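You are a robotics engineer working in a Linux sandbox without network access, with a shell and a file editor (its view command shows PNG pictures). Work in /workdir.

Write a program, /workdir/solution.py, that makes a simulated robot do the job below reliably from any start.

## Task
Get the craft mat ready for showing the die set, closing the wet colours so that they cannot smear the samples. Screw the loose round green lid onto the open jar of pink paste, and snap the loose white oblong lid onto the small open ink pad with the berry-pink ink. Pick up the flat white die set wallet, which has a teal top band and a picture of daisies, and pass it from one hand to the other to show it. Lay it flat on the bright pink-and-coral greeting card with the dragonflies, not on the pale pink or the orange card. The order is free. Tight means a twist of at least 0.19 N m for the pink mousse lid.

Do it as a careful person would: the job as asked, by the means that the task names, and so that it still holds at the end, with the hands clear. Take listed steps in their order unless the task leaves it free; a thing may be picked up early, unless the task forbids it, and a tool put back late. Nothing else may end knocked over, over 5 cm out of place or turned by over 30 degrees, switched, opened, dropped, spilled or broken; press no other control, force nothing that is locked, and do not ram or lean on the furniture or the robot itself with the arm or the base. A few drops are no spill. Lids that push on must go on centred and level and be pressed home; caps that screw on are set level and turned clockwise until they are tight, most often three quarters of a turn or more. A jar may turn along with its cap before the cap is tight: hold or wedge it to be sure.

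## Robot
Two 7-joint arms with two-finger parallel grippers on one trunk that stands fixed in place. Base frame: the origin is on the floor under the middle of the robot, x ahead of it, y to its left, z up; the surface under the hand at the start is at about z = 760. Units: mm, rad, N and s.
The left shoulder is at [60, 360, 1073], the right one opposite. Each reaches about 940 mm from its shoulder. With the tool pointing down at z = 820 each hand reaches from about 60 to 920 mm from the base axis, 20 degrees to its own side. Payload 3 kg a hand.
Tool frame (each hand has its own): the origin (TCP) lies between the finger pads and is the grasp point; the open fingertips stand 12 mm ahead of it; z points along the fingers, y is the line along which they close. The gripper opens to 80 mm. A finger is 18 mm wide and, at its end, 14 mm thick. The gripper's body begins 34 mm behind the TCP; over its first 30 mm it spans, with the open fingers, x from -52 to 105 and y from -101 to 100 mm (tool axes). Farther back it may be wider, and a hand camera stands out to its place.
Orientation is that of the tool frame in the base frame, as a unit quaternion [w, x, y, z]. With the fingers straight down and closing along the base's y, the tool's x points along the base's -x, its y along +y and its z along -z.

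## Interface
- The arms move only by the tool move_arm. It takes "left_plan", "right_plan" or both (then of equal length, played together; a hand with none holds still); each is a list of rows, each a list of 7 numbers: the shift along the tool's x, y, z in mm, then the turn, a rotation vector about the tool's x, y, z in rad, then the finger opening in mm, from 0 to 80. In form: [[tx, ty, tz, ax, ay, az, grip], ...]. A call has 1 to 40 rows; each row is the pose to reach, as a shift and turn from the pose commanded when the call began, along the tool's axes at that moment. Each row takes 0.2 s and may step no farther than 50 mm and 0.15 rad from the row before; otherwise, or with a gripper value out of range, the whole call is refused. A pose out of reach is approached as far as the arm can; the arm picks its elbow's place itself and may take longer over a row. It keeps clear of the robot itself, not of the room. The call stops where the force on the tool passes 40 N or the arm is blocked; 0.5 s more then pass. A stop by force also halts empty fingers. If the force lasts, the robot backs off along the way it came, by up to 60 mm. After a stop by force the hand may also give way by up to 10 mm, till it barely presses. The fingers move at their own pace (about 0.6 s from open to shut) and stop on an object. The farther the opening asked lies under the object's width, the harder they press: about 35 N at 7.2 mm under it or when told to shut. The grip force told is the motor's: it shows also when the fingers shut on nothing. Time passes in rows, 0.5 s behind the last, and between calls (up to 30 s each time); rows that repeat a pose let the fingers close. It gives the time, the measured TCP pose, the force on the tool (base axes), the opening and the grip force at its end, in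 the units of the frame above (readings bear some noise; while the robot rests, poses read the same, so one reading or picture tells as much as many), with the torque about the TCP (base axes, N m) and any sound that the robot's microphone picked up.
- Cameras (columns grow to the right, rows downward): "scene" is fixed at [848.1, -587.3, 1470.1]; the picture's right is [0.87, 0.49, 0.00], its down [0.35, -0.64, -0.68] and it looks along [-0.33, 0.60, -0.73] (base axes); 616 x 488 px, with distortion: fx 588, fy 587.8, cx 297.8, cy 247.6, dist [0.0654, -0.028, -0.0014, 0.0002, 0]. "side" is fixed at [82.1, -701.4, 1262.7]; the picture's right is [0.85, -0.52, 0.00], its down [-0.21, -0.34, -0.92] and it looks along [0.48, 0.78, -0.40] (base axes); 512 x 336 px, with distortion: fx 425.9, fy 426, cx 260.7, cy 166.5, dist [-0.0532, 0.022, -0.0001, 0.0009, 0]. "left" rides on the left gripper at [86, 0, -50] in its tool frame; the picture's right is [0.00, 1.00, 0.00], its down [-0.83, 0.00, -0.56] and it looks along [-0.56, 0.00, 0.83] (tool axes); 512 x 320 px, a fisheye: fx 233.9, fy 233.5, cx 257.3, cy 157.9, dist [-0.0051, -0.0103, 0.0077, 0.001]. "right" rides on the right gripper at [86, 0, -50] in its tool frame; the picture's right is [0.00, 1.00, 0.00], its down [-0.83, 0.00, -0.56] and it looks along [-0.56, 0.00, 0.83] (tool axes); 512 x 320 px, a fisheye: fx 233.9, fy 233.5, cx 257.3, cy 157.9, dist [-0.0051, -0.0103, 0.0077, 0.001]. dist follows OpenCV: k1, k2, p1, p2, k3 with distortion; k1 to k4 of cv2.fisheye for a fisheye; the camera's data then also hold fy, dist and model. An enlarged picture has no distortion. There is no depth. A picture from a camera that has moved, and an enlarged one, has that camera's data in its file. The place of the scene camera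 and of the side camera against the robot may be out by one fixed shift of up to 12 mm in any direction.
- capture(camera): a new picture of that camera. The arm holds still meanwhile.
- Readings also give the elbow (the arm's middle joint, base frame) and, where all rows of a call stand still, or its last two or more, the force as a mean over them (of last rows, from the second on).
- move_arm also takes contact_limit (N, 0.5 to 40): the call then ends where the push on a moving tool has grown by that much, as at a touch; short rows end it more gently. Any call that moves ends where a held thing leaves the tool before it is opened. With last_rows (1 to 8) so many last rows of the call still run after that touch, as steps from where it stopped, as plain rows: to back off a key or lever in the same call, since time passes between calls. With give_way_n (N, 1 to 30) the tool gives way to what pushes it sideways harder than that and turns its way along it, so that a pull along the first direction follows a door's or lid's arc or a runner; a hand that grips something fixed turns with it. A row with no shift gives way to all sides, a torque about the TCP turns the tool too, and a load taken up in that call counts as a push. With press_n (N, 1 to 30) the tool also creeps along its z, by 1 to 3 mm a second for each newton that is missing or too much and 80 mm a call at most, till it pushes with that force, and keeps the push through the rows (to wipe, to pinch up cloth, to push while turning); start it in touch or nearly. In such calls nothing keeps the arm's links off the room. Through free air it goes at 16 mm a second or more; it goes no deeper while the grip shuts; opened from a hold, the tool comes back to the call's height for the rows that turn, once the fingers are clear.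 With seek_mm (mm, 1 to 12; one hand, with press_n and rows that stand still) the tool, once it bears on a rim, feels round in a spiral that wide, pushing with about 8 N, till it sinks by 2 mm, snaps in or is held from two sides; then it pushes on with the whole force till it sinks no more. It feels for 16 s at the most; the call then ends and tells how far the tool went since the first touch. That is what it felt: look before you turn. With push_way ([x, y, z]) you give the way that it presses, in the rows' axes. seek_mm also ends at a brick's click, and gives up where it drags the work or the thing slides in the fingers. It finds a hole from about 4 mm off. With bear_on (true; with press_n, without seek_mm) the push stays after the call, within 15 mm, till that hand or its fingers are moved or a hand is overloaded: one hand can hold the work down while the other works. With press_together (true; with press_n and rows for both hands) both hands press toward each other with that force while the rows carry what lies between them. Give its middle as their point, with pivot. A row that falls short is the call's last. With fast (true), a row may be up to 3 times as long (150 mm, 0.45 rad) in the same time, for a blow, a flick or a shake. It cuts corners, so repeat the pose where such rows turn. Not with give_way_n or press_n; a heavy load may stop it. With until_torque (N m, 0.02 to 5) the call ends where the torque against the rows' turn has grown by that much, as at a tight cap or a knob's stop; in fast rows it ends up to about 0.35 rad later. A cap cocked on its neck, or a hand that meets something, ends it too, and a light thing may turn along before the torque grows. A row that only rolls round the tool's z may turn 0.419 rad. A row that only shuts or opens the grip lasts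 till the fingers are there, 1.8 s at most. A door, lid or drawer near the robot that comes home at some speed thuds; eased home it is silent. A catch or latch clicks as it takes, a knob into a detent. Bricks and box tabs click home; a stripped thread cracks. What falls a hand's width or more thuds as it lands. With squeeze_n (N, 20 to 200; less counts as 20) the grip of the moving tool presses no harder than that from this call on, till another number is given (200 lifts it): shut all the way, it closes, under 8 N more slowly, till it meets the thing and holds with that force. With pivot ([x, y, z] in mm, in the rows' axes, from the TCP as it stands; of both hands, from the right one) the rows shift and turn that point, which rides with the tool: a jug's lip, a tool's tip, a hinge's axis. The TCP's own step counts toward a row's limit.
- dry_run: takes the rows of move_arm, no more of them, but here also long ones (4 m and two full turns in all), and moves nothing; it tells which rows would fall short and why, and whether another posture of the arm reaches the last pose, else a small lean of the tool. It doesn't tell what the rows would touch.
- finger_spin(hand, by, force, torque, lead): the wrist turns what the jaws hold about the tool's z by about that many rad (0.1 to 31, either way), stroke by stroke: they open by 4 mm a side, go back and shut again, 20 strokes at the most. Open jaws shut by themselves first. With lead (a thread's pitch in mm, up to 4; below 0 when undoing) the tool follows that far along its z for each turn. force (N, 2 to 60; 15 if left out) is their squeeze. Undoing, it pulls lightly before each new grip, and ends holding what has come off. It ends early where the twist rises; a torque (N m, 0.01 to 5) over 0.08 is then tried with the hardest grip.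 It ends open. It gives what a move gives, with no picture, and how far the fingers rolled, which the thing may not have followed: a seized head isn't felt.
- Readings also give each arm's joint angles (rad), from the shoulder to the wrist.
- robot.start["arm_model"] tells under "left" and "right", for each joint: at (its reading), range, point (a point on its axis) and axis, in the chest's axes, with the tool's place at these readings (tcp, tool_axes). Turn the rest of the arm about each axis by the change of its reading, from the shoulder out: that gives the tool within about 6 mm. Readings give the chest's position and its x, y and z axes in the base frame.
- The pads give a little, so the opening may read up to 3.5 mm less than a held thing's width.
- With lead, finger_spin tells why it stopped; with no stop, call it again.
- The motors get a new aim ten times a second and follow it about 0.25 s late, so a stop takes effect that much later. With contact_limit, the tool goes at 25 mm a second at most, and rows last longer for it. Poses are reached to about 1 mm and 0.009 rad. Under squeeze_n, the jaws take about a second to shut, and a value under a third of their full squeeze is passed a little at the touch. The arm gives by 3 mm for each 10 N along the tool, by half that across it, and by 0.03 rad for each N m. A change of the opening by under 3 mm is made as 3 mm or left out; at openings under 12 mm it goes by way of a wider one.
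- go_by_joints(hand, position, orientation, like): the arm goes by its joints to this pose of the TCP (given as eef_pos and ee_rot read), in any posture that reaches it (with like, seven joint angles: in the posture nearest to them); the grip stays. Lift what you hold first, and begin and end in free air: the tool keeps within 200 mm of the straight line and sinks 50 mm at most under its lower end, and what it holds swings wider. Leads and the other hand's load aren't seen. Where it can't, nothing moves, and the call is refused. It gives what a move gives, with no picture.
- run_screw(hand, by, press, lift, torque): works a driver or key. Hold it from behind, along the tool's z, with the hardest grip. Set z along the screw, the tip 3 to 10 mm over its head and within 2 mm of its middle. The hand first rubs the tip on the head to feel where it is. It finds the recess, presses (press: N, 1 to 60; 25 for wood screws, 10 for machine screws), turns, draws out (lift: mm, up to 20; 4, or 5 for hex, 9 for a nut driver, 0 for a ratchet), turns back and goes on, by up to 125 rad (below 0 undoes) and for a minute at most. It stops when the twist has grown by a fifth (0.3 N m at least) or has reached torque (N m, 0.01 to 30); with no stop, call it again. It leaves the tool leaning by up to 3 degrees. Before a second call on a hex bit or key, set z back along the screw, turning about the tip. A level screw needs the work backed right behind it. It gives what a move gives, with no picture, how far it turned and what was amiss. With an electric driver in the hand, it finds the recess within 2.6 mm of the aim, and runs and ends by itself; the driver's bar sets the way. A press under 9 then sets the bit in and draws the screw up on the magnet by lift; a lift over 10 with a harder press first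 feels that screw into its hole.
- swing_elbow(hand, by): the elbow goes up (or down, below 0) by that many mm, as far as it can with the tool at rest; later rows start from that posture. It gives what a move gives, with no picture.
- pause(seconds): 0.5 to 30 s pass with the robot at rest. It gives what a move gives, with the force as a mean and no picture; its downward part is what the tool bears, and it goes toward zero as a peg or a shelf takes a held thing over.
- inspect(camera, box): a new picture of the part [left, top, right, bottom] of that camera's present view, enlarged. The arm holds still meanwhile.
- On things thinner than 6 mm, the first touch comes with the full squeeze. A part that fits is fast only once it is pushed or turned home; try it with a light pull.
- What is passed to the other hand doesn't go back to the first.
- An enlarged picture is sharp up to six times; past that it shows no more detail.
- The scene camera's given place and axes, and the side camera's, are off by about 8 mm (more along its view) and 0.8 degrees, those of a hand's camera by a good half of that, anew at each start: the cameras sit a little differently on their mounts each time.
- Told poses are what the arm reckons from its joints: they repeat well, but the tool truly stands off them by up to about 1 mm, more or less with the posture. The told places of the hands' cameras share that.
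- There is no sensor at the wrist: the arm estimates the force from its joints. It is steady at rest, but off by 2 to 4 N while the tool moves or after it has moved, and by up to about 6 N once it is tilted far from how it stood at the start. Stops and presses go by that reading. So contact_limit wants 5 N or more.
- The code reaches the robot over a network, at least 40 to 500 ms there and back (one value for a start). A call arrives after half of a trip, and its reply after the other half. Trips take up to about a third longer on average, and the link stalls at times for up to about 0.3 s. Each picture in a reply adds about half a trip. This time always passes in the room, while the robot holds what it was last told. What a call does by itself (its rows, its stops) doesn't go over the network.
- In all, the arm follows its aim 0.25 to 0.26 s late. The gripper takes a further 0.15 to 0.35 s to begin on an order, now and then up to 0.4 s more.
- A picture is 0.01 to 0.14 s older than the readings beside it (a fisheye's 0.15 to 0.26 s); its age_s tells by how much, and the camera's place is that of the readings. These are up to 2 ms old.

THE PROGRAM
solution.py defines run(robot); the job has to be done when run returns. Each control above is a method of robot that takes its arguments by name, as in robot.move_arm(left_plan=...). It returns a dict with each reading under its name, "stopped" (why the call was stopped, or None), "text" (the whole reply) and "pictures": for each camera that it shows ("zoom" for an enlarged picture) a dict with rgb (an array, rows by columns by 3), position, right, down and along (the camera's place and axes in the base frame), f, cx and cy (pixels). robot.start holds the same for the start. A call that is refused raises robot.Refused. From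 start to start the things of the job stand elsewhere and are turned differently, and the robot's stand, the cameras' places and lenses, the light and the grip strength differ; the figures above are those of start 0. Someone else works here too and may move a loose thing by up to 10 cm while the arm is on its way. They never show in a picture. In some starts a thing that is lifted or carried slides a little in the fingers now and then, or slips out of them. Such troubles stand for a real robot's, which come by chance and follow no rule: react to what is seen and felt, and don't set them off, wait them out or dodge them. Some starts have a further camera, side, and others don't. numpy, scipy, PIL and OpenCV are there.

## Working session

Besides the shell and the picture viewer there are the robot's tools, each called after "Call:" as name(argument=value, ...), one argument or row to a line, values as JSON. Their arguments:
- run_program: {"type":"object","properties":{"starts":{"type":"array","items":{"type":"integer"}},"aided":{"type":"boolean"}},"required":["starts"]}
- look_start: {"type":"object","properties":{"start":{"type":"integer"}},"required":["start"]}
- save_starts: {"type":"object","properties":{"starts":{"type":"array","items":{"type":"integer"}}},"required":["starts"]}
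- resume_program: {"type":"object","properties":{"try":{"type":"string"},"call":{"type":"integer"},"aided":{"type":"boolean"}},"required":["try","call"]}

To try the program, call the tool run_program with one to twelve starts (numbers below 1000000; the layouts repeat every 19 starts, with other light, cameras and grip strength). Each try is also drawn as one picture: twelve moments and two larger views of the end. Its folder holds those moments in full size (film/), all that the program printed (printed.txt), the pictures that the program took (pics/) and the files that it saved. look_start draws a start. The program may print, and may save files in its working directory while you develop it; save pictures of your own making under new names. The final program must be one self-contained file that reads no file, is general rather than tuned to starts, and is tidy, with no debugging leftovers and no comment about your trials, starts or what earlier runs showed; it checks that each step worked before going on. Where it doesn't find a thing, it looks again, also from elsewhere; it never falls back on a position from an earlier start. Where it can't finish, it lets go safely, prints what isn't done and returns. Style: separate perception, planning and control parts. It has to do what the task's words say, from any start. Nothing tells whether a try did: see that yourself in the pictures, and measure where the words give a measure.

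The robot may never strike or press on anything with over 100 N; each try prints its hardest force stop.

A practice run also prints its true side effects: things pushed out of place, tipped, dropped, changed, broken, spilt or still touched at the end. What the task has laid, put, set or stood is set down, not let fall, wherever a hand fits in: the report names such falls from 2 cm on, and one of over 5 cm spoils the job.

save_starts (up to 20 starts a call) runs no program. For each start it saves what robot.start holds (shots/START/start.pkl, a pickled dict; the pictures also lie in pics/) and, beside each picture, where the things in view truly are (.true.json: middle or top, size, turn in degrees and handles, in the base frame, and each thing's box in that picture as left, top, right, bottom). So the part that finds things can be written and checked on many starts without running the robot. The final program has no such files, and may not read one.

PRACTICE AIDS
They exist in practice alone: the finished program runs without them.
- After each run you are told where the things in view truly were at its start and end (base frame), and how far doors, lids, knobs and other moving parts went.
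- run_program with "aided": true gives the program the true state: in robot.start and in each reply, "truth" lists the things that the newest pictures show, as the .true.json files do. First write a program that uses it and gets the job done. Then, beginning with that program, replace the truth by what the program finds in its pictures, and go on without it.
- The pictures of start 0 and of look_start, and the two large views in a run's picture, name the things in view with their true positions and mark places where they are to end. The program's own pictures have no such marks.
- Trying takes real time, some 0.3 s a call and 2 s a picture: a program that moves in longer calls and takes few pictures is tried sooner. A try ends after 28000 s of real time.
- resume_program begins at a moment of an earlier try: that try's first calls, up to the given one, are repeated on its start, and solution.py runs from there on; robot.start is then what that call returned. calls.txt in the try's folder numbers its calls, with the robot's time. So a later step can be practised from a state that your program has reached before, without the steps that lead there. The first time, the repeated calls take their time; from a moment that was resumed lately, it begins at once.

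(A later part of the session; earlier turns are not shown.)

Call:
run_program(
  starts=[223,225,226,227,228,229,230,231,232],
  aided=true,
)

```text
start 223: the program ran to its end; ended at 404 s after 234 calls; force stops 0; side effects: none; picture: runs/025_start223/film.png
truly, at the start (base frame, mm): pink mousse jar middle [832.0, -170.0, 784.0], turned 85.0 degrees; pink dye ink pad middle [589.0, -107.0, 773.0], turned -66.0 degrees; die set wallet middle [412.0, 180.0, 848.0], turned -90.0 degrees; dragonfly greeting card middle [696.0, 149.0, 769.0], turned -85.0 degrees; die wallet cover middle [412.0, 180.0, 850.0], turned to -0.0 degrees (shut 0.0, open 178.0); wooden card rack middle [440.0, 180.0, 803.0], turned -90.0 degrees; yellow blending tool middle [560.0, -255.0, 796.0], turned -90.0 degrees; dragonfly greeting card front middle [696.0, 149.0, 771.0], turned to -0.0 degrees (shut 0.0, open 178.0); orange card flap middle [635.0, 25.0, 768.0], turned to -0.0 degrees (shut 0.0, open 178.0); glass craft mat middle [695.0, 97.0, 763.0], turned -90.0 degrees; pink dye pad lid middle [450.0, -120.0, 766.0], turned -90.0 degrees; pink blending tool middle [630.0, -255.0, 796.0], turned -90.0 degrees; pink mousse lid middle [450.0, 0.0, 767.0], turned -90.0 degrees; coral dye pad lid middle [606.0, -144.0, 778.0], turned -66.0 degrees; flower folder flap middle [689.0, 304.0, 774.0], turned to -0.0 degrees (shut 0.0, open 178.0); orange greeting card middle [677.0, 12.0, 767.0], turned -111.0 degrees
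truly, at the end (base frame, mm): pink mousse jar middle [833.0, -170.0, 784.0], turned 16.0 degrees; pink dye ink pad middle [589.0, -107.0, 773.0], turned -66.0 degrees; die set wallet middle [412.0, 180.0, 848.0], turned -90.0 degrees; dragonfly greeting card middle [697.0, 149.0, 769.0], turned -85.0 degrees; die wallet cover middle [412.0, 180.0, 850.0], turned to -0.0 degrees (shut 0.0, open 178.0); wooden stamp middle [535.0, -355.0, 772.0], turned -82.0 degrees; yellow blending tool middle [560.0, -255.0, 796.0], turned -90.0 degrees; wooden stamp middle [600.0, -340.0, 772.0], turned -96.0 degrees; cream card panel middle [595.0, -485.0, 760.0], turned -87.0 degrees; wooden card rack middle [440.0, 180.0, 803.0], turned -90.0 degrees; pink blending tool middle [630.0, -255.0, 796.0], turned -90.0 degrees; peach card blank front middle [610.0, 565.0, 764.0], turned to 2.4 degrees (shut 0.0, open 178.0); peach card blank middle [610.0, 565.0, 760.0], turned -92.0 degrees; leaf folder flap middle [657.0, 339.0, 769.0], turned to -0.0 degrees (shut 0.0, open 178.0); leaf embossing folder middle [657.0, 339.0, 767.0], turned -59.0 degrees; blue cleaning cloth middle [358.0, -692.0, 761.0], its own corners [[251.0, -595.0, 761.0], [259.0, -793.0, 761.0], [458.0, -785.0, 761.0], [450.0, -588.0, 761.0]], 100% lying open
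truly, parts that move: die wallet cover turns from 0 (shut) to 178 (open) degrees: -0 at the start, -0 to -0 on the way, -0 at the end; dragonfly greeting card front turns from 0 (shut) to 178 (open) degrees: -0 at the start, -0 to -0 on the way, -0 at the end; orange card flap turns from 0 (shut) to 178 (open) degrees: -0 at the start, -0 to -0 on the way, -0 at the end; flower folder flap turns from 0 (shut) to 178 (open) degrees: -0 at the start, -0 to -0 on the way, -0 at the end; leaf folder flap turns from 0 (shut) to 178 (open) degrees: -0 at the start, -0 to -0 on the way, -0 at the end; white card blank front turns from 0 (shut) to 178 (open) degrees: 2.4 at the start, 2.4 to 2.4 on the way, 2.4 at the end; pale pink greeting card front turns from 0 (shut) to 178 (open) degrees: -0 at the start, -0 to -0 on the way, -0 at the end; peach card blank front turns from 0 (shut) to 178 (open) degrees: 2.4 at the start, 2.4 to 2.4 on the way, 2.4 at the end

start 225: the program ran to its end; ended at 393 s after 216 calls; force stops 2, the hardest at 44 N; side effects: none; picture: runs/025_start225/film.png
truly, at the start (base frame, mm): pink mousse jar middle [785.0, -106.0, 784.0], turned 30.0 degrees; pink dye ink pad middle [539.0, -107.0, 773.0], turned -66.0 degrees; die set wallet middle [362.0, 180.0, 848.0], turned -90.0 degrees; dragonfly greeting card middle [646.0, 149.0, 769.0], turned -85.0 degrees; yellow blending tool middle [510.0, -255.0, 796.0], turned -90.0 degrees; pink blending tool middle [580.0, -255.0, 796.0], turned -90.0 degrees; coral dye pad lid middle [556.0, -144.0, 778.0], turned -66.0 degrees; coral dye ink pad middle [556.0, -144.0, 773.0], turned -66.0 degrees; white blending tool middle [650.0, -252.0, 796.0], turned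 -90.0 degrees; yellow pigment pad lid middle [669.0, -118.0, 815.0], turned -119.0 degrees; flower folder flap middle [639.0, 304.0, 774.0], turned to -0.0 degrees (shut 0.0, open 178.0); flower embossing folder middle [639.0, 304.0, 772.0], turned -68.0 degrees; leaf folder flap middle [607.0, 339.0, 769.0], turned to -0.0 degrees (shut 0.0, open 178.0); leaf embossing folder middle [607.0, 339.0, 767.0], turned -59.0 degrees; yellow pigment ink pad middle [669.0, -118.0, 809.0], turned -119.0 degrees; wooden stamp middle [550.0, -340.0, 772.0], turned -96.0 degrees
truly, at the end (base frame, mm): pink mousse jar middle [785.0, -101.0, 784.0], turned 33.0 degrees; pink dye ink pad middle [539.0, -107.0, 773.0], turned -66.0 degrees; die set wallet middle [362.0, 180.0, 848.0], turned -90.0 degrees; dragonfly greeting card middle [646.0, 149.0, 769.0], turned -85.0 degrees; pink mousse lid middle [785.0, -101.0, 802.0], turned 60.0 degrees; yellow pigment pad lid middle [669.0, -118.0, 815.0], turned -119.0 degrees; yellow pigment ink pad middle [669.0, -118.0, 809.0], turned -119.0 degrees; red pigment pad lid middle [670.0, -116.0, 797.0], turned -114.0 degrees; red pigment ink pad middle [670.0, -116.0, 791.0], turned -114.0 degrees; green pigment pad lid middle [668.0, -113.0, 779.0], turned -112.0 degrees; green pigment ink pad middle [668.0, -113.0, 773.0], turned -112.0 degrees; glue stick middle [865.0, -245.0, 808.0], turned -90.0 degrees; blue card offcut middle [895.0, -135.0, 760.0], turned -16.0 degrees; pale pink greeting card front middle [696.0, 44.0, 771.0], turned to -0.0 degrees (shut 0.0, open 178.0); pale pink greeting card middle [696.0, 44.0, 770.0], turned -104.0 degrees; white blending tool middle [650.0, -252.0, 796.0], turned -90.0 degrees
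truly, parts that move: flower folder flap turns from 0 (shut) to 178 (open) degrees: -0 at the start, -0 to -0 on the way, -0 at the end; leaf folder flap turns from 0 (shut) to 178 (open) degrees: -0 at the start, -0 to -0 on the way, -0 at the end; dragonfly greeting card front turns from 0 (shut) to 178 (open) degrees: -0 at the start, -0 to -0 on the way, -0 at the end; die wallet cover turns from 0 (shut) to 178 (open) degrees: -0 at the start, -0 to -0 on the way, -0 at the end; punch lever turns from 0 (shut) to 15 (open) degrees: -0 at the start, -0 to -0 on the way, -0 at the end; white card blank front turns from 0 (shut) to 178 (open) degrees: 2.4 at the start, 2.4 to 2.4 on the way, 2.4 at the end; pale pink greeting card front turns from 0 (shut) to 178 (open) degrees: -0 at the start, -0 to -0 on the way, -0 at the end; orange card flap turns from 0 (shut) to 178 (open) degrees: -0 at the start, -0 to -0 on the way, -0 at the end
Not done: screwing the lid tight on the jar (the right arm cannot reach its goal).

start 226: the program ran to its end; ended at 308 s after 177 calls; force stops 0; side effects: none; picture: runs/025_start226/film.png
truly, at the start (base frame, mm): pink mousse jar middle [819.0, -81.0, 784.0], turned 3.0 degrees; pink dye ink pad middle [589.0, -107.0, 773.0], turned -66.0 degrees; die set wallet middle [412.0, 180.0, 848.0], turned -90.0 degrees; dragonfly greeting card middle [696.0, 149.0, 769.0], turned -85.0 degrees; yellow blending tool middle [560.0, -255.0, 796.0], turned -90.0 degrees; pink blending tool middle [630.0, -255.0, 796.0], turned -90.0 degrees; leaf folder flap middle [657.0, 339.0, 769.0], turned to -0.0 degrees (shut 0.0, open 178.0); flower folder flap middle [689.0, 304.0, 774.0], turned to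 -0.0 degrees (shut 0.0, open 178.0); die wallet cover middle [412.0, 180.0, 850.0], turned to -0.0 degrees (shut 0.0, open 178.0); leaf embossing folder middle [657.0, 339.0, 767.0], turned -59.0 degrees; flower embossing folder middle [689.0, 304.0, 772.0], turned -68.0 degrees; coral dye pad lid middle [606.0, -144.0, 778.0], turned -66.0 degrees; white blending tool middle [700.0, -252.0, 796.0], turned -90.0 degrees; coral dye ink pad middle [606.0, -144.0, 773.0], turned -66.0 degrees; wooden stamp middle [600.0, -340.0, 772.0], turned -96.0 degrees; yellow pigment pad lid middle [719.0, -118.0, 815.0], turned -119.0 degrees
truly, at the end (base frame, mm): pink mousse jar middle [819.0, -80.0, 784.0], turned -25.0 degrees; pink dye ink pad middle [589.0, -107.0, 773.0], turned -66.0 degrees; die set wallet middle [412.0, 180.0, 848.0], turned -90.0 degrees; dragonfly greeting card middle [696.0, 149.0, 769.0], turned -85.0 degrees; die wallet cover middle [412.0, 180.0, 850.0], turned to -0.0 degrees (shut 0.0, open 178.0); wooden stamp middle [535.0, -355.0, 772.0], turned -82.0 degrees; yellow blending tool middle [560.0, -255.0, 796.0], turned -90.0 degrees; wooden stamp middle [600.0, -340.0, 772.0], turned -96.0 degrees; cream card panel middle [595.0, -485.0, 760.0], turned -87.0 degrees; wooden card rack middle [440.0, 180.0, 803.0], turned -90.0 degrees; pink blending tool middle [630.0, -255.0, 796.0], turned -90.0 degrees; peach card blank front middle [610.0, 565.0, 764.0], turned to 2.4 degrees (shut 0.0, open 178.0); peach card blank middle [610.0, 565.0, 760.0], turned -92.0 degrees; leaf folder flap middle [657.0, 339.0, 769.0], turned to -0.0 degrees (shut 0.0, open 178.0); leaf embossing folder middle [657.0, 339.0, 767.0], turned -59.0 degrees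; blue cleaning cloth middle [358.0, -692.0, 761.0], its own corners [[251.0, -595.0, 761.0], [259.0, -793.0, 761.0], [458.0, -785.0, 761.0], [450.0, -588.0, 761.0]], 100% lying open
truly, parts that move: leaf folder flap turns from 0 (shut) to 178 (open) degrees: -0 at the start, -0 to -0 on the way, -0 at the end; flower folder flap turns from 0 (shut) to 178 (open) degrees: -0 at the start, -0 to -0 on the way, -0 at the end; die wallet cover turns from 0 (shut) to 178 (open) degrees: -0 at the start, -0 to -0 on the way, -0 at the end; dragonfly greeting card front turns from 0 (shut) to 178 (open) degrees: -0 at the start, -0 to -0 on the way, -0 at the end; white card blank front turns from 0 (shut) to 178 (open) degrees: 2.4 at the start, 2.4 to 2.4 on the way, 2.4 at the end; pale pink greeting card front turns from 0 (shut) to 178 (open) degrees: -0 at the start, -0 to -0 on the way, -0 at the end; orange card flap turns from 0 (shut) to 178 (open) degrees: -0 at the start, -0 to -0 on the way, -0 at the end; peach card blank front turns from 0 (shut) to 178 (open) degrees: 2.4 at the start, 2.4 to 2.4 on the way, 2.4 at the end

start 227: the program ran to its end; ended at 270 s after 157 calls; force stops 0; side effects: none; picture: runs/025_start227/film.png
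truly, at the start (base frame, mm): pink mousse jar middle [843.0, -102.0, 784.0], turned -45.0 degrees; pink dye ink pad middle [589.0, -107.0, 773.0], turned -66.0 degrees; die set wallet middle [412.0, 180.0, 848.0], turned -90.0 degrees; dragonfly greeting card middle [696.0, 149.0, 769.0], turned -85.0 degrees; die wallet cover middle [412.0, 180.0, 850.0], turned to -0.0 degrees (shut 0.0, open 178.0); wooden card rack middle [440.0, 180.0, 803.0], turned -90.0 degrees; yellow blending tool middle [560.0, -255.0, 796.0], turned -90.0 degrees; coral dye pad lid middle [606.0, -144.0, 778.0], turned -66.0 degrees; pink blending tool middle [630.0, -255.0, 796.0], turned -90.0 degrees; coral dye ink pad middle [606.0, -144.0, 773.0], turned -66.0 degrees; yellow pigment pad lid middle [719.0, -118.0, 815.0], turned -119.0 degrees; yellow pigment ink pad middle [719.0, -118.0, 809.0], turned -119.0 degrees; white blending tool middle [700.0, -252.0, 796.0], turned -90.0 degrees; red pigment pad lid middle [720.0, -116.0, 797.0], turned -114.0 degrees; red pigment ink pad middle [720.0, -116.0, 791.0], turned -114.0 degrees; leaf folder flap middle [657.0, 339.0, 769.0], turned to -0.0 degrees (shut 0.0, open 178.0)
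truly, at the end (base frame, mm): pink mousse jar middle [843.0, -103.0, 784.0], turned -45.0 degrees; pink dye ink pad middle [589.0, -107.0, 773.0], turned -66.0 degrees; die set wallet middle [412.0, 180.0, 848.0], turned -90.0 degrees; dragonfly greeting card middle [696.0, 149.0, 769.0], turned -85.0 degrees; die wallet cover middle [412.0, 180.0, 850.0], turned to -0.0 degrees (shut 0.0, open 178.0); wooden stamp middle [535.0, -355.0, 772.0], turned -82.0 degrees; yellow blending tool middle [560.0, -255.0, 796.0], turned -90.0 degrees; wooden stamp middle [600.0, -340.0, 772.0], turned -96.0 degrees; cream card panel middle [595.0, -485.0, 760.0], turned -87.0 degrees; wooden card rack middle [440.0, 180.0, 803.0], turned -90.0 degrees; pink blending tool middle [630.0, -255.0, 796.0], turned -90.0 degrees; peach card blank front middle [610.0, 565.0, 764.0], turned to 2.4 degrees (shut 0.0, open 178.0); peach card blank middle [610.0, 565.0, 760.0], turned -92.0 degrees; leaf folder flap middle [657.0, 339.0, 769.0], turned to -0.0 degrees (shut 0.0, open 178.0); leaf embossing folder middle [657.0, 339.0, 767.0], turned -59.0 degrees; blue cleaning cloth middle [358.0, -692.0, 761.0], its own corners [[251.0, -595.0, 761.0], [259.0, -793.0, 761.0], [458.0, -785.0, 761.0], [450.0, -588.0, 761.0]], 100% lying open
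truly, parts that move: die wallet cover turns from 0 (shut) to 178 (open) degrees: -0 at the start, -0 to -0 on the way, -0 at the end; leaf folder flap turns from 0 (shut) to 178 (open) degrees: -0 at the start, -0 to -0 on the way, -0 at the end; flower folder flap turns from 0 (shut) to 178 (open) degrees: -0 at the start, -0 to -0 on the way, -0 at the end; dragonfly greeting card front turns from 0 (shut) to 178 (open) degrees: -0 at the start, -0 to -0 on the way, -0 at the end; orange card flap turns from 0 (shut) to 178 (open) degrees: -0 at the start, -0 to -0 on the way, -0 at the end; white card blank front turns from 0 (shut) to 178 (open) degrees: 2.4 at the start, 2.4 to 2.4 on the way, 2.4 at the end; pale pink greeting card front turns from 0 (shut) to 178 (open) degrees: -0 at the start, -0 to -0 on the way, -0 at the end; peach card blank front turns from 0 (shut) to 178 (open) degrees: 2.4 at the start, 2.4 to 2.4 on the way, 2.4 at the end
Not done: screwing the lid tight on the jar (the right arm cannot reach its goal).

start 228: the program ran to its end; ended at 320 s after 193 calls; force stops 0; side effects: none; picture: runs/025_start228/film.png
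truly, at the start (base frame, mm): pink mousse jar middle [786.0, -202.0, 784.0], turned 152.0 degrees; pink dye ink pad middle [539.0, -157.0, 773.0], turned -66.0 degrees; die set wallet middle [362.0, 130.0, 848.0], turned -90.0 degrees; dragonfly greeting card middle [646.0, 99.0, 769.0], turned -85.0 degrees; pink blending tool middle [580.0, -305.0, 796.0], turned -90.0 degrees; yellow pigment pad lid middle [669.0, -168.0, 815.0], turned -119.0 degrees; white blending tool middle [650.0, -302.0, 796.0], turned -90.0 degrees; yellow blending tool middle [510.0, -305.0, 796.0], turned -90.0 degrees; yellow pigment ink pad middle [669.0, -168.0, 809.0], turned -119.0 degrees; coral dye pad lid middle [556.0, -194.0, 778.0], turned -66.0 degrees; coral dye ink pad middle [556.0, -194.0, 773.0], turned -66.0 degrees; red pigment pad lid middle [670.0, -166.0, 797.0], turned -114.0 degrees; red pigment ink pad middle [670.0, -166.0, 791.0], turned -114.0 degrees; flower folder flap middle [639.0, 254.0, 774.0], turned to -0.0 degrees (shut 0.0, open 178.0); flower embossing folder middle [639.0, 254.0, 772.0], turned -68.0 degrees; dragonfly greeting card front middle [646.0, 99.0, 771.0], turned to -0.0 degrees (shut 0.0, open 178.0)
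truly, at the end (base frame, mm): pink mousse jar middle [787.0, -203.0, 784.0], turned 126.0 degrees; pink dye ink pad middle [539.0, -157.0, 773.0], turned -66.0 degrees; die set wallet middle [362.0, 130.0, 848.0], turned -90.0 degrees; dragonfly greeting card middle [646.0, 99.0, 769.0], turned -85.0 degrees; wooden stamp middle [485.0, -405.0, 772.0], turned -82.0 degrees; yellow blending tool middle [510.0, -305.0, 796.0], turned -90.0 degrees; wooden stamp middle [550.0, -390.0, 772.0], turned -96.0 degrees; pink blending tool middle [580.0, -305.0, 796.0], turned -90.0 degrees; peach card blank front middle [560.0, 515.0, 764.0], turned to 2.4 degrees (shut 0.0, open 178.0); peach card blank middle [560.0, 515.0, 760.0], turned -92.0 degrees; cream card panel middle [545.0, -535.0, 760.0], turned -87.0 degrees; die wallet cover middle [362.0, 130.0, 850.0], turned to -0.0 degrees (shut 0.0, open 178.0); leaf folder flap middle [607.0, 289.0, 769.0], turned to -0.0 degrees (shut 0.0, open 178.0); leaf embossing folder middle [607.0, 289.0, 767.0], turned -59.0 degrees; pink dye pad lid middle [400.0, -170.0, 766.0], turned -90.0 degrees; white blending tool middle [650.0, -302.0, 796.0], turned -90.0 degrees
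truly, parts that move: flower folder flap turns from 0 (shut) to 178 (open) degrees: -0 at the start, -0 to -0 on the way, -0 at the end; dragonfly greeting card front turns from 0 (shut) to 178 (open) degrees: -0 at the start, -0 to -0 on the way, -0 at the end; leaf folder flap turns from 0 (shut) to 178 (open) degrees: -0 at the start, -0 to -0 on the way, -0 at the end; pale pink greeting card front turns from 0 (shut) to 178 (open) degrees: -0 at the start, -0 to -0 on the way, -0 at the end; die wallet cover turns from 0 (shut) to 178 (open) degrees: -0 at the start, -0 to -0 on the way, -0 at the end; orange card flap turns from 0 (shut) to 178 (open) degrees: -0 at the start, -0 to -0 on the way, -0 at the end; peach card blank front turns from 0 (shut) to 178 (open) degrees: 2.4 at the start, 2.4 to 2.4 on the way, 2.4 at the end; punch lever turns from 0 (shut) to 15 (open) degrees: -0 at the start, -0 to -0 on the way, -0 at the end

start 229: the program ran to its end; ended at 167 s after 88 calls; force stops 0; side effects: none; picture: runs/025_start229/film.png
truly, at the start (base frame, mm): pink mousse jar middle [831.0, -167.0, 784.0], turned 65.0 degrees; pink dye ink pad middle [589.0, -107.0, 773.0], turned -66.0 degrees; die set wallet middle [412.0, 180.0, 848.0], turned -90.0 degrees; dragonfly greeting card middle [696.0, 149.0, 769.0], turned -85.0 degrees; die wallet cover middle [412.0, 180.0, 850.0], turned to -0.0 degrees (shut 0.0, open 178.0); wooden card rack middle [440.0, 180.0, 803.0], turned -90.0 degrees; pink mousse lid middle [450.0, 0.0, 767.0], turned -90.0 degrees; orange card flap middle [635.0, 25.0, 768.0], turned to -0.0 degrees (shut 0.0, open 178.0); dragonfly greeting card front middle [696.0, 149.0, 771.0],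 turned to -0.0 degrees (shut 0.0, open 178.0); glass craft mat middle [695.0, 97.0, 763.0], turned -90.0 degrees; yellow blending tool middle [560.0, -255.0, 796.0], turned -90.0 degrees; pink blending tool middle [630.0, -255.0, 796.0], turned -90.0 degrees; orange greeting card middle [677.0, 12.0, 767.0], turned -111.0 degrees; flower folder flap middle [689.0, 304.0, 774.0], turned to -0.0 degrees (shut 0.0, open 178.0); flower embossing folder middle [689.0, 304.0, 772.0], turned -68.0 degrees; wooden stamp middle [600.0, -340.0, 772.0], turned -96.0 degrees
truly, at the end (base frame, mm): pink mousse jar middle [831.0, -167.0, 784.0], turned 65.0 degrees; pink dye ink pad middle [590.0, -106.0, 773.0], turned -66.0 degrees; die set wallet middle [412.0, 180.0, 848.0], turned -90.0 degrees; dragonfly greeting card middle [696.0, 149.0, 769.0], turned -85.0 degrees; die wallet cover middle [412.0, 180.0, 850.0], turned to -0.0 degrees (shut 0.0, open 178.0); wooden stamp middle [535.0, -355.0, 772.0], turned -82.0 degrees; yellow blending tool middle [560.0, -255.0, 796.0], turned -90.0 degrees; wooden stamp middle [600.0, -340.0, 772.0], turned -96.0 degrees; cream card panel middle [595.0, -485.0, 760.0], turned -87.0 degrees; wooden card rack middle [440.0, 180.0, 803.0], turned -90.0 degrees; pink blending tool middle [630.0, -255.0, 796.0], turned -90.0 degrees; peach card blank front middle [610.0, 565.0, 764.0], turned to 2.4 degrees (shut 0.0, open 178.0); peach card blank middle [610.0, 565.0, 760.0], turned -92.0 degrees; leaf folder flap middle [657.0, 339.0, 769.0], turned to -0.0 degrees (shut 0.0, open 178.0); leaf embossing folder middle [657.0, 339.0, 767.0], turned -59.0 degrees; blue cleaning cloth middle [358.0, -692.0, 761.0], its own corners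 [[251.0, -595.0, 761.0], [259.0, -793.0, 761.0], [458.0, -785.0, 761.0], [450.0, -588.0, 761.0]], 100% lying open
truly, parts that move: die wallet cover turns from 0 (shut) to 178 (open) degrees: -0 at the start, -0 to -0 on the way, -0 at the end; orange card flap turns from 0 (shut) to 178 (open) degrees: -0 at the start, -0 to -0 on the way, -0 at the end; dragonfly greeting card front turns from 0 (shut) to 178 (open) degrees: -0 at the start, -0 to -0 on the way, -0 at the end; flower folder flap turns from 0 (shut) to 178 (open) degrees: -0 at the start, -0 to -0 on the way, -0 at the end; leaf folder flap turns from 0 (shut) to 178 (open) degrees: -0 at the start, -0 to -0 on the way, -0 at the end; white card blank front turns from 0 (shut) to 178 (open) degrees: 2.4 at the start, 2.4 to 2.4 on the way, 2.4 at the end; pale pink greeting card front turns from 0 (shut) to 178 (open) degrees: -0 at the start, -0 to -0 on the way, -0 at the end; peach card blank front turns from 0 (shut) to 178 (open) degrees: 2.4 at the start, 2.4 to 2.4 on the way, 2.4 at the end

start 230: the program ran to its end; ended at 255 s after 150 calls; force stops 0; side effects: none; picture: runs/025_start230/film.png
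truly, at the start (base frame, mm): pink mousse jar middle [783.0, -204.0, 784.0], turned -113.0 degrees; pink dye ink pad middle [539.0, -157.0, 773.0], turned -66.0 degrees; die set wallet middle [362.0, 130.0, 848.0], turned -90.0 degrees; dragonfly greeting card middle [646.0, 99.0, 769.0], turned -85.0 degrees; pink blending tool middle [580.0, -305.0, 796.0], turned -90.0 degrees; wooden stamp middle [550.0, -390.0, 772.0], turned -96.0 degrees; punch lever middle [699.0, -390.0, 807.0], turned to -0.0 degrees (shut 0.0, open 15.0); yellow blending tool middle [510.0, -305.0, 796.0], turned -90.0 degrees; white blending tool middle [650.0, -302.0, 796.0], turned -90.0 degrees; wooden stamp middle [485.0, -405.0, 772.0], turned -82.0 degrees; flower punch middle [700.0, -390.0, 778.0], turned -90.0 degrees; die wallet cover middle [362.0, 130.0, 850.0], turned to -0.0 degrees (shut 0.0, open 178.0); cream card panel middle [545.0, -535.0, 760.0], turned -87.0 degrees; pencil middle [685.0, -520.0, 764.0], turned -86.0 degrees; flower folder flap middle [639.0, 254.0, 774.0], turned to -0.0 degrees (shut 0.0, open 178.0); coral dye pad lid middle [556.0, -194.0, 778.0], turned -66.0 degrees
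truly, at the end (base frame, mm): pink mousse jar middle [783.0, -204.0, 784.0], turned -113.0 degrees; pink dye ink pad middle [539.0, -157.0, 773.0], turned -66.0 degrees; die set wallet middle [362.0, 130.0, 848.0], turned -90.0 degrees; dragonfly greeting card middle [646.0, 99.0, 769.0], turned -85.0 degrees; wooden stamp middle [485.0, -405.0, 772.0], turned -82.0 degrees; yellow blending tool middle [510.0, -305.0, 796.0], turned -90.0 degrees; wooden stamp middle [550.0, -390.0, 772.0], turned -96.0 degrees; pink blending tool middle [580.0, -305.0, 796.0], turned -90.0 degrees; peach card blank front middle [560.0, 515.0, 764.0], turned to 2.4 degrees (shut 0.0, open 178.0); peach card blank middle [560.0, 515.0, 760.0], turned -92.0 degrees; cream card panel middle [545.0, -535.0, 760.0], turned -87.0 degrees; die wallet cover middle [362.0, 130.0, 850.0], turned to -0.0 degrees (shut 0.0, open 178.0); leaf folder flap middle [607.0, 289.0, 769.0], turned to -0.0 degrees (shut 0.0, open 178.0); leaf embossing folder middle [607.0, 289.0, 767.0], turned -59.0 degrees; white blending tool middle [650.0, -302.0, 796.0], turned -90.0 degrees; coral dye pad lid middle [556.0, -194.0, 778.0], turned -66.0 degrees
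truly, parts that move: punch lever turns from 0 (shut) to 15 (open) degrees: -0 at the start, -0 to -0 on the way, -0 at the end; die wallet cover turns from 0 (shut) to 178 (open) degrees: -0 at the start, -0 to -0 on the way, -0 at the end; flower folder flap turns from 0 (shut) to 178 (open) degrees: -0 at the start, -0 to -0 on the way, -0 at the end; leaf folder flap turns from 0 (shut) to 178 (open) degrees: -0 at the start, -0 to -0 on the way, -0 at the end; dragonfly greeting card front turns from 0 (shut) to 178 (open) degrees: -0 at the start, -0 to -0 on the way, -0 at the end; pale pink greeting card front turns from 0 (shut) to 178 (open) degrees: -0 at the start, -0 to -0 on the way, -0 at the end; orange card flap turns from 0 (shut) to 178 (open) degrees: -0 at the start, -0 to -0 on the way, -0 at the end; peach card blank front turns from 0 (shut) to 178 (open) degrees: 2.4 at the start, 2.4 to 2.4 on the way, 2.4 at the end
Not done: snapping the lid on the ink pad (the right arm cannot reach its goal).

start 231: the program ran to its end; ended at 592 s after 439 calls; force stops 0; side effects: die wallet doesn't lie flat; picture: runs/025_start231/film.png
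truly, at the start (base frame, mm): pink mousse jar middle [771.0, -224.0, 784.0], turned 90.0 degrees; pink dye ink pad middle [539.0, -157.0, 773.0], turned -66.0 degrees; die set wallet middle [362.0, 130.0, 848.0], turned -90.0 degrees; dragonfly greeting card middle [646.0, 99.0, 769.0], turned -85.0 degrees; yellow blending tool middle [510.0, -305.0, 796.0], turned -90.0 degrees; pink blending tool middle [580.0, -305.0, 796.0], turned -90.0 degrees; wooden stamp middle [550.0, -390.0, 772.0], turned -96.0 degrees; wooden stamp middle [485.0, -405.0, 772.0], turned -82.0 degrees; white blending tool middle [650.0, -302.0, 796.0], turned -90.0 degrees; coral dye pad lid middle [556.0, -194.0, 778.0], turned -66.0 degrees; flower folder flap middle [639.0, 254.0, 774.0], turned to -0.0 degrees (shut 0.0, open 178.0); coral dye ink pad middle [556.0, -194.0, 773.0], turned -66.0 degrees; flower embossing folder middle [639.0, 254.0, 772.0], turned -68.0 degrees; die wallet cover middle [362.0, 130.0, 850.0], turned to -0.0 degrees (shut 0.0, open 178.0); leaf folder flap middle [607.0, 289.0, 769.0], turned to -0.0 degrees (shut 0.0, open 178.0); leaf embossing folder middle [607.0, 289.0, 767.0], turned -59.0 degrees
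truly, at the end (base frame, mm): pink mousse jar middle [771.0, -222.0, 784.0], turned 68.0 degrees; pink dye ink pad middle [539.0, -157.0, 773.0], turned -66.0 degrees; die set wallet middle [647.0, 91.0, 782.0], turned -86.0 degrees; dragonfly greeting card middle [647.0, 98.0, 769.0], turned -84.0 degrees; wooden stamp middle [485.0, -405.0, 772.0], turned -82.0 degrees; yellow blending tool middle [510.0, -305.0, 796.0], turned -90.0 degrees; wooden stamp middle [550.0, -390.0, 772.0], turned -96.0 degrees; pink blending tool middle [580.0, -305.0, 796.0], turned -90.0 degrees; peach card blank front middle [560.0, 515.0, 764.0], turned to 2.4 degrees (shut 0.0, open 178.0); peach card blank middle [560.0, 515.0, 760.0], turned -92.0 degrees; cream card panel middle [545.0, -535.0, 760.0], turned -87.0 degrees; leaf folder flap middle [607.0, 289.0, 769.0], turned to -0.0 degrees (shut 0.0, open 178.0); leaf embossing folder middle [607.0, 289.0, 767.0], turned -59.0 degrees; white blending tool middle [650.0, -302.0, 796.0], turned -90.0 degrees; coral dye pad lid middle [556.0, -194.0, 778.0], turned -66.0 degrees; punch lever middle [699.0, -390.0, 807.0], turned to -0.0 degrees (shut 0.0, open 15.0)
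truly, parts that move: flower folder flap turns from 0 (shut) to 178 (open) degrees: -0 at the start, -0 to -0 on the way, -0 at the end; die wallet cover turns from 0 (shut) to 178 (open) degrees: -0 at the start, -0.1 to -0 on the way, -0 at the end; leaf folder flap turns from 0 (shut) to 178 (open) degrees: -0 at the start, -0 to -0 on the way, -0 at the end; dragonfly greeting card front turns from 0 (shut) to 178 (open) degrees: -0 at the start, -0 to -0 on the way, -0 at the end; punch lever turns from 0 (shut) to 15 (open) degrees: -0 at the start, -0 to -0 on the way, -0 at the end; pale pink greeting card front turns from 0 (shut) to 178 (open) degrees: -0 at the start, -0 to -0 on the way, -0 at the end; orange card flap turns from 0 (shut) to 178 (open) degrees: -0 at the start, -0 to -0 on the way, -0 at the end; peach card blank front turns from 0 (shut) to 178 (open) degrees: 2.4 at the start, 2.4 to 2.4 on the way, 2.4 at the end
Not done: snapping the lid on the ink pad (the white lid is out of reach).
Not done: showing the wallet and laying it on the card (the wallet lies where the fingers cannot get it).

start 232: the program ran to its end; ended at 484 s after 287 calls; force stops 0; side effects: none; picture: runs/025_start232/film.png
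truly, at the start (base frame, mm): pink mousse jar middle [832.0, -103.0, 784.0], turned 1.0 degrees; pink dye ink pad middle [589.0, -107.0, 773.0], turned -66.0 degrees; die set wallet middle [412.0, 180.0, 848.0], turned -90.0 degrees; dragonfly greeting card middle [696.0, 149.0, 769.0], turned -85.0 degrees; pink blending tool middle [630.0, -255.0, 796.0], turned -90.0 degrees; yellow blending tool middle [560.0, -255.0, 796.0], turned -90.0 degrees; coral dye pad lid middle [606.0, -144.0, 778.0], turned -66.0 degrees; white blending tool middle [700.0, -252.0, 796.0], turned -90.0 degrees; yellow pigment pad lid middle [719.0, -118.0, 815.0], turned -119.0 degrees; coral dye ink pad middle [606.0, -144.0, 773.0], turned -66.0 degrees; yellow pigment ink pad middle [719.0, -118.0, 809.0], turned -119.0 degrees; die wallet cover middle [412.0, 180.0, 850.0], turned to -0.0 degrees (shut 0.0, open 178.0); red pigment pad lid middle [720.0, -116.0, 797.0], turned -114.0 degrees; flower folder flap middle [689.0, 304.0, 774.0], turned to -0.0 degrees (shut 0.0, open 178.0); flower embossing folder middle [689.0, 304.0, 772.0], turned -68.0 degrees; wooden stamp middle [600.0, -340.0, 772.0], turned -96.0 degrees
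truly, at the end (base frame, mm): pink mousse jar middle [833.0, -102.0, 784.0], turned -40.0 degrees; pink dye ink pad middle [589.0, -106.0, 773.0], turned -66.0 degrees; die set wallet middle [695.0, 144.0, 775.0], turned -86.0 degrees; dragonfly greeting card middle [696.0, 149.0, 770.0], turned -84.0 degrees; wooden stamp middle [535.0, -355.0, 772.0], turned -82.0 degrees; yellow blending tool middle [560.0, -255.0, 796.0], turned -90.0 degrees; wooden stamp middle [600.0, -340.0, 772.0], turned -96.0 degrees; wooden card rack middle [440.0, 180.0, 803.0], turned -90.0 degrees; cream card panel middle [595.0, -485.0, 760.0], turned -87.0 degrees; pink blending tool middle [630.0, -255.0, 796.0], turned -90.0 degrees; peach card blank front middle [610.0, 565.0, 764.0], turned to 2.4 degrees (shut 0.0, open 178.0); peach card blank middle [610.0, 565.0, 760.0], turned -92.0 degrees; leaf folder flap middle [657.0, 339.0, 769.0], turned to -0.0 degrees (shut 0.0, open 178.0); leaf embossing folder middle [657.0, 339.0, 767.0], turned -59.0 degrees; blue cleaning cloth middle [358.0, -692.0, 761.0], its own corners [[251.0, -595.0, 761.0], [259.0, -793.0, 761.0], [458.0, -785.0, 761.0], [450.0, -588.0, 761.0]], 100% lying open; flower folder flap middle [689.0, 304.0, 774.0], turned to -0.0 degrees (shut 0.0, open 178.0)
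truly, parts that move: die wallet cover turns from 0 (shut) to 178 (open) degrees: -0 at the start, -0 to -0 on the way, -0 at the end; flower folder flap turns from 0 (shut) to 178 (open) degrees: -0 at the start, -0 to -0 on the way, -0 at the end; leaf folder flap turns from 0 (shut) to 178 (open) degrees: -0 at the start, -0 to -0 on the way, -0 at the end; dragonfly greeting card front turns from 0 (shut) to 178 (open) degrees: -0 at the start, -0 to -0 on the way, -0 at the end; orange card flap turns from 0 (shut) to 178 (open) degrees: -0 at the start, -0 to -0 on the way, -0 at the end; white card blank front turns from 0 (shut) to 178 (open) degrees: 2.4 at the start, 2.4 to 2.4 on the way, 2.4 at the end; pale pink greeting card front turns from 0 (shut) to 178 (open) degrees: -0 at the start, -0 to -0 on the way, -0 at the end; peach card blank front turns from 0 (shut) to 178 (open) degrees: 2.4 at the start, 2.4 to 2.4 on the way, 2.4 at the end
```

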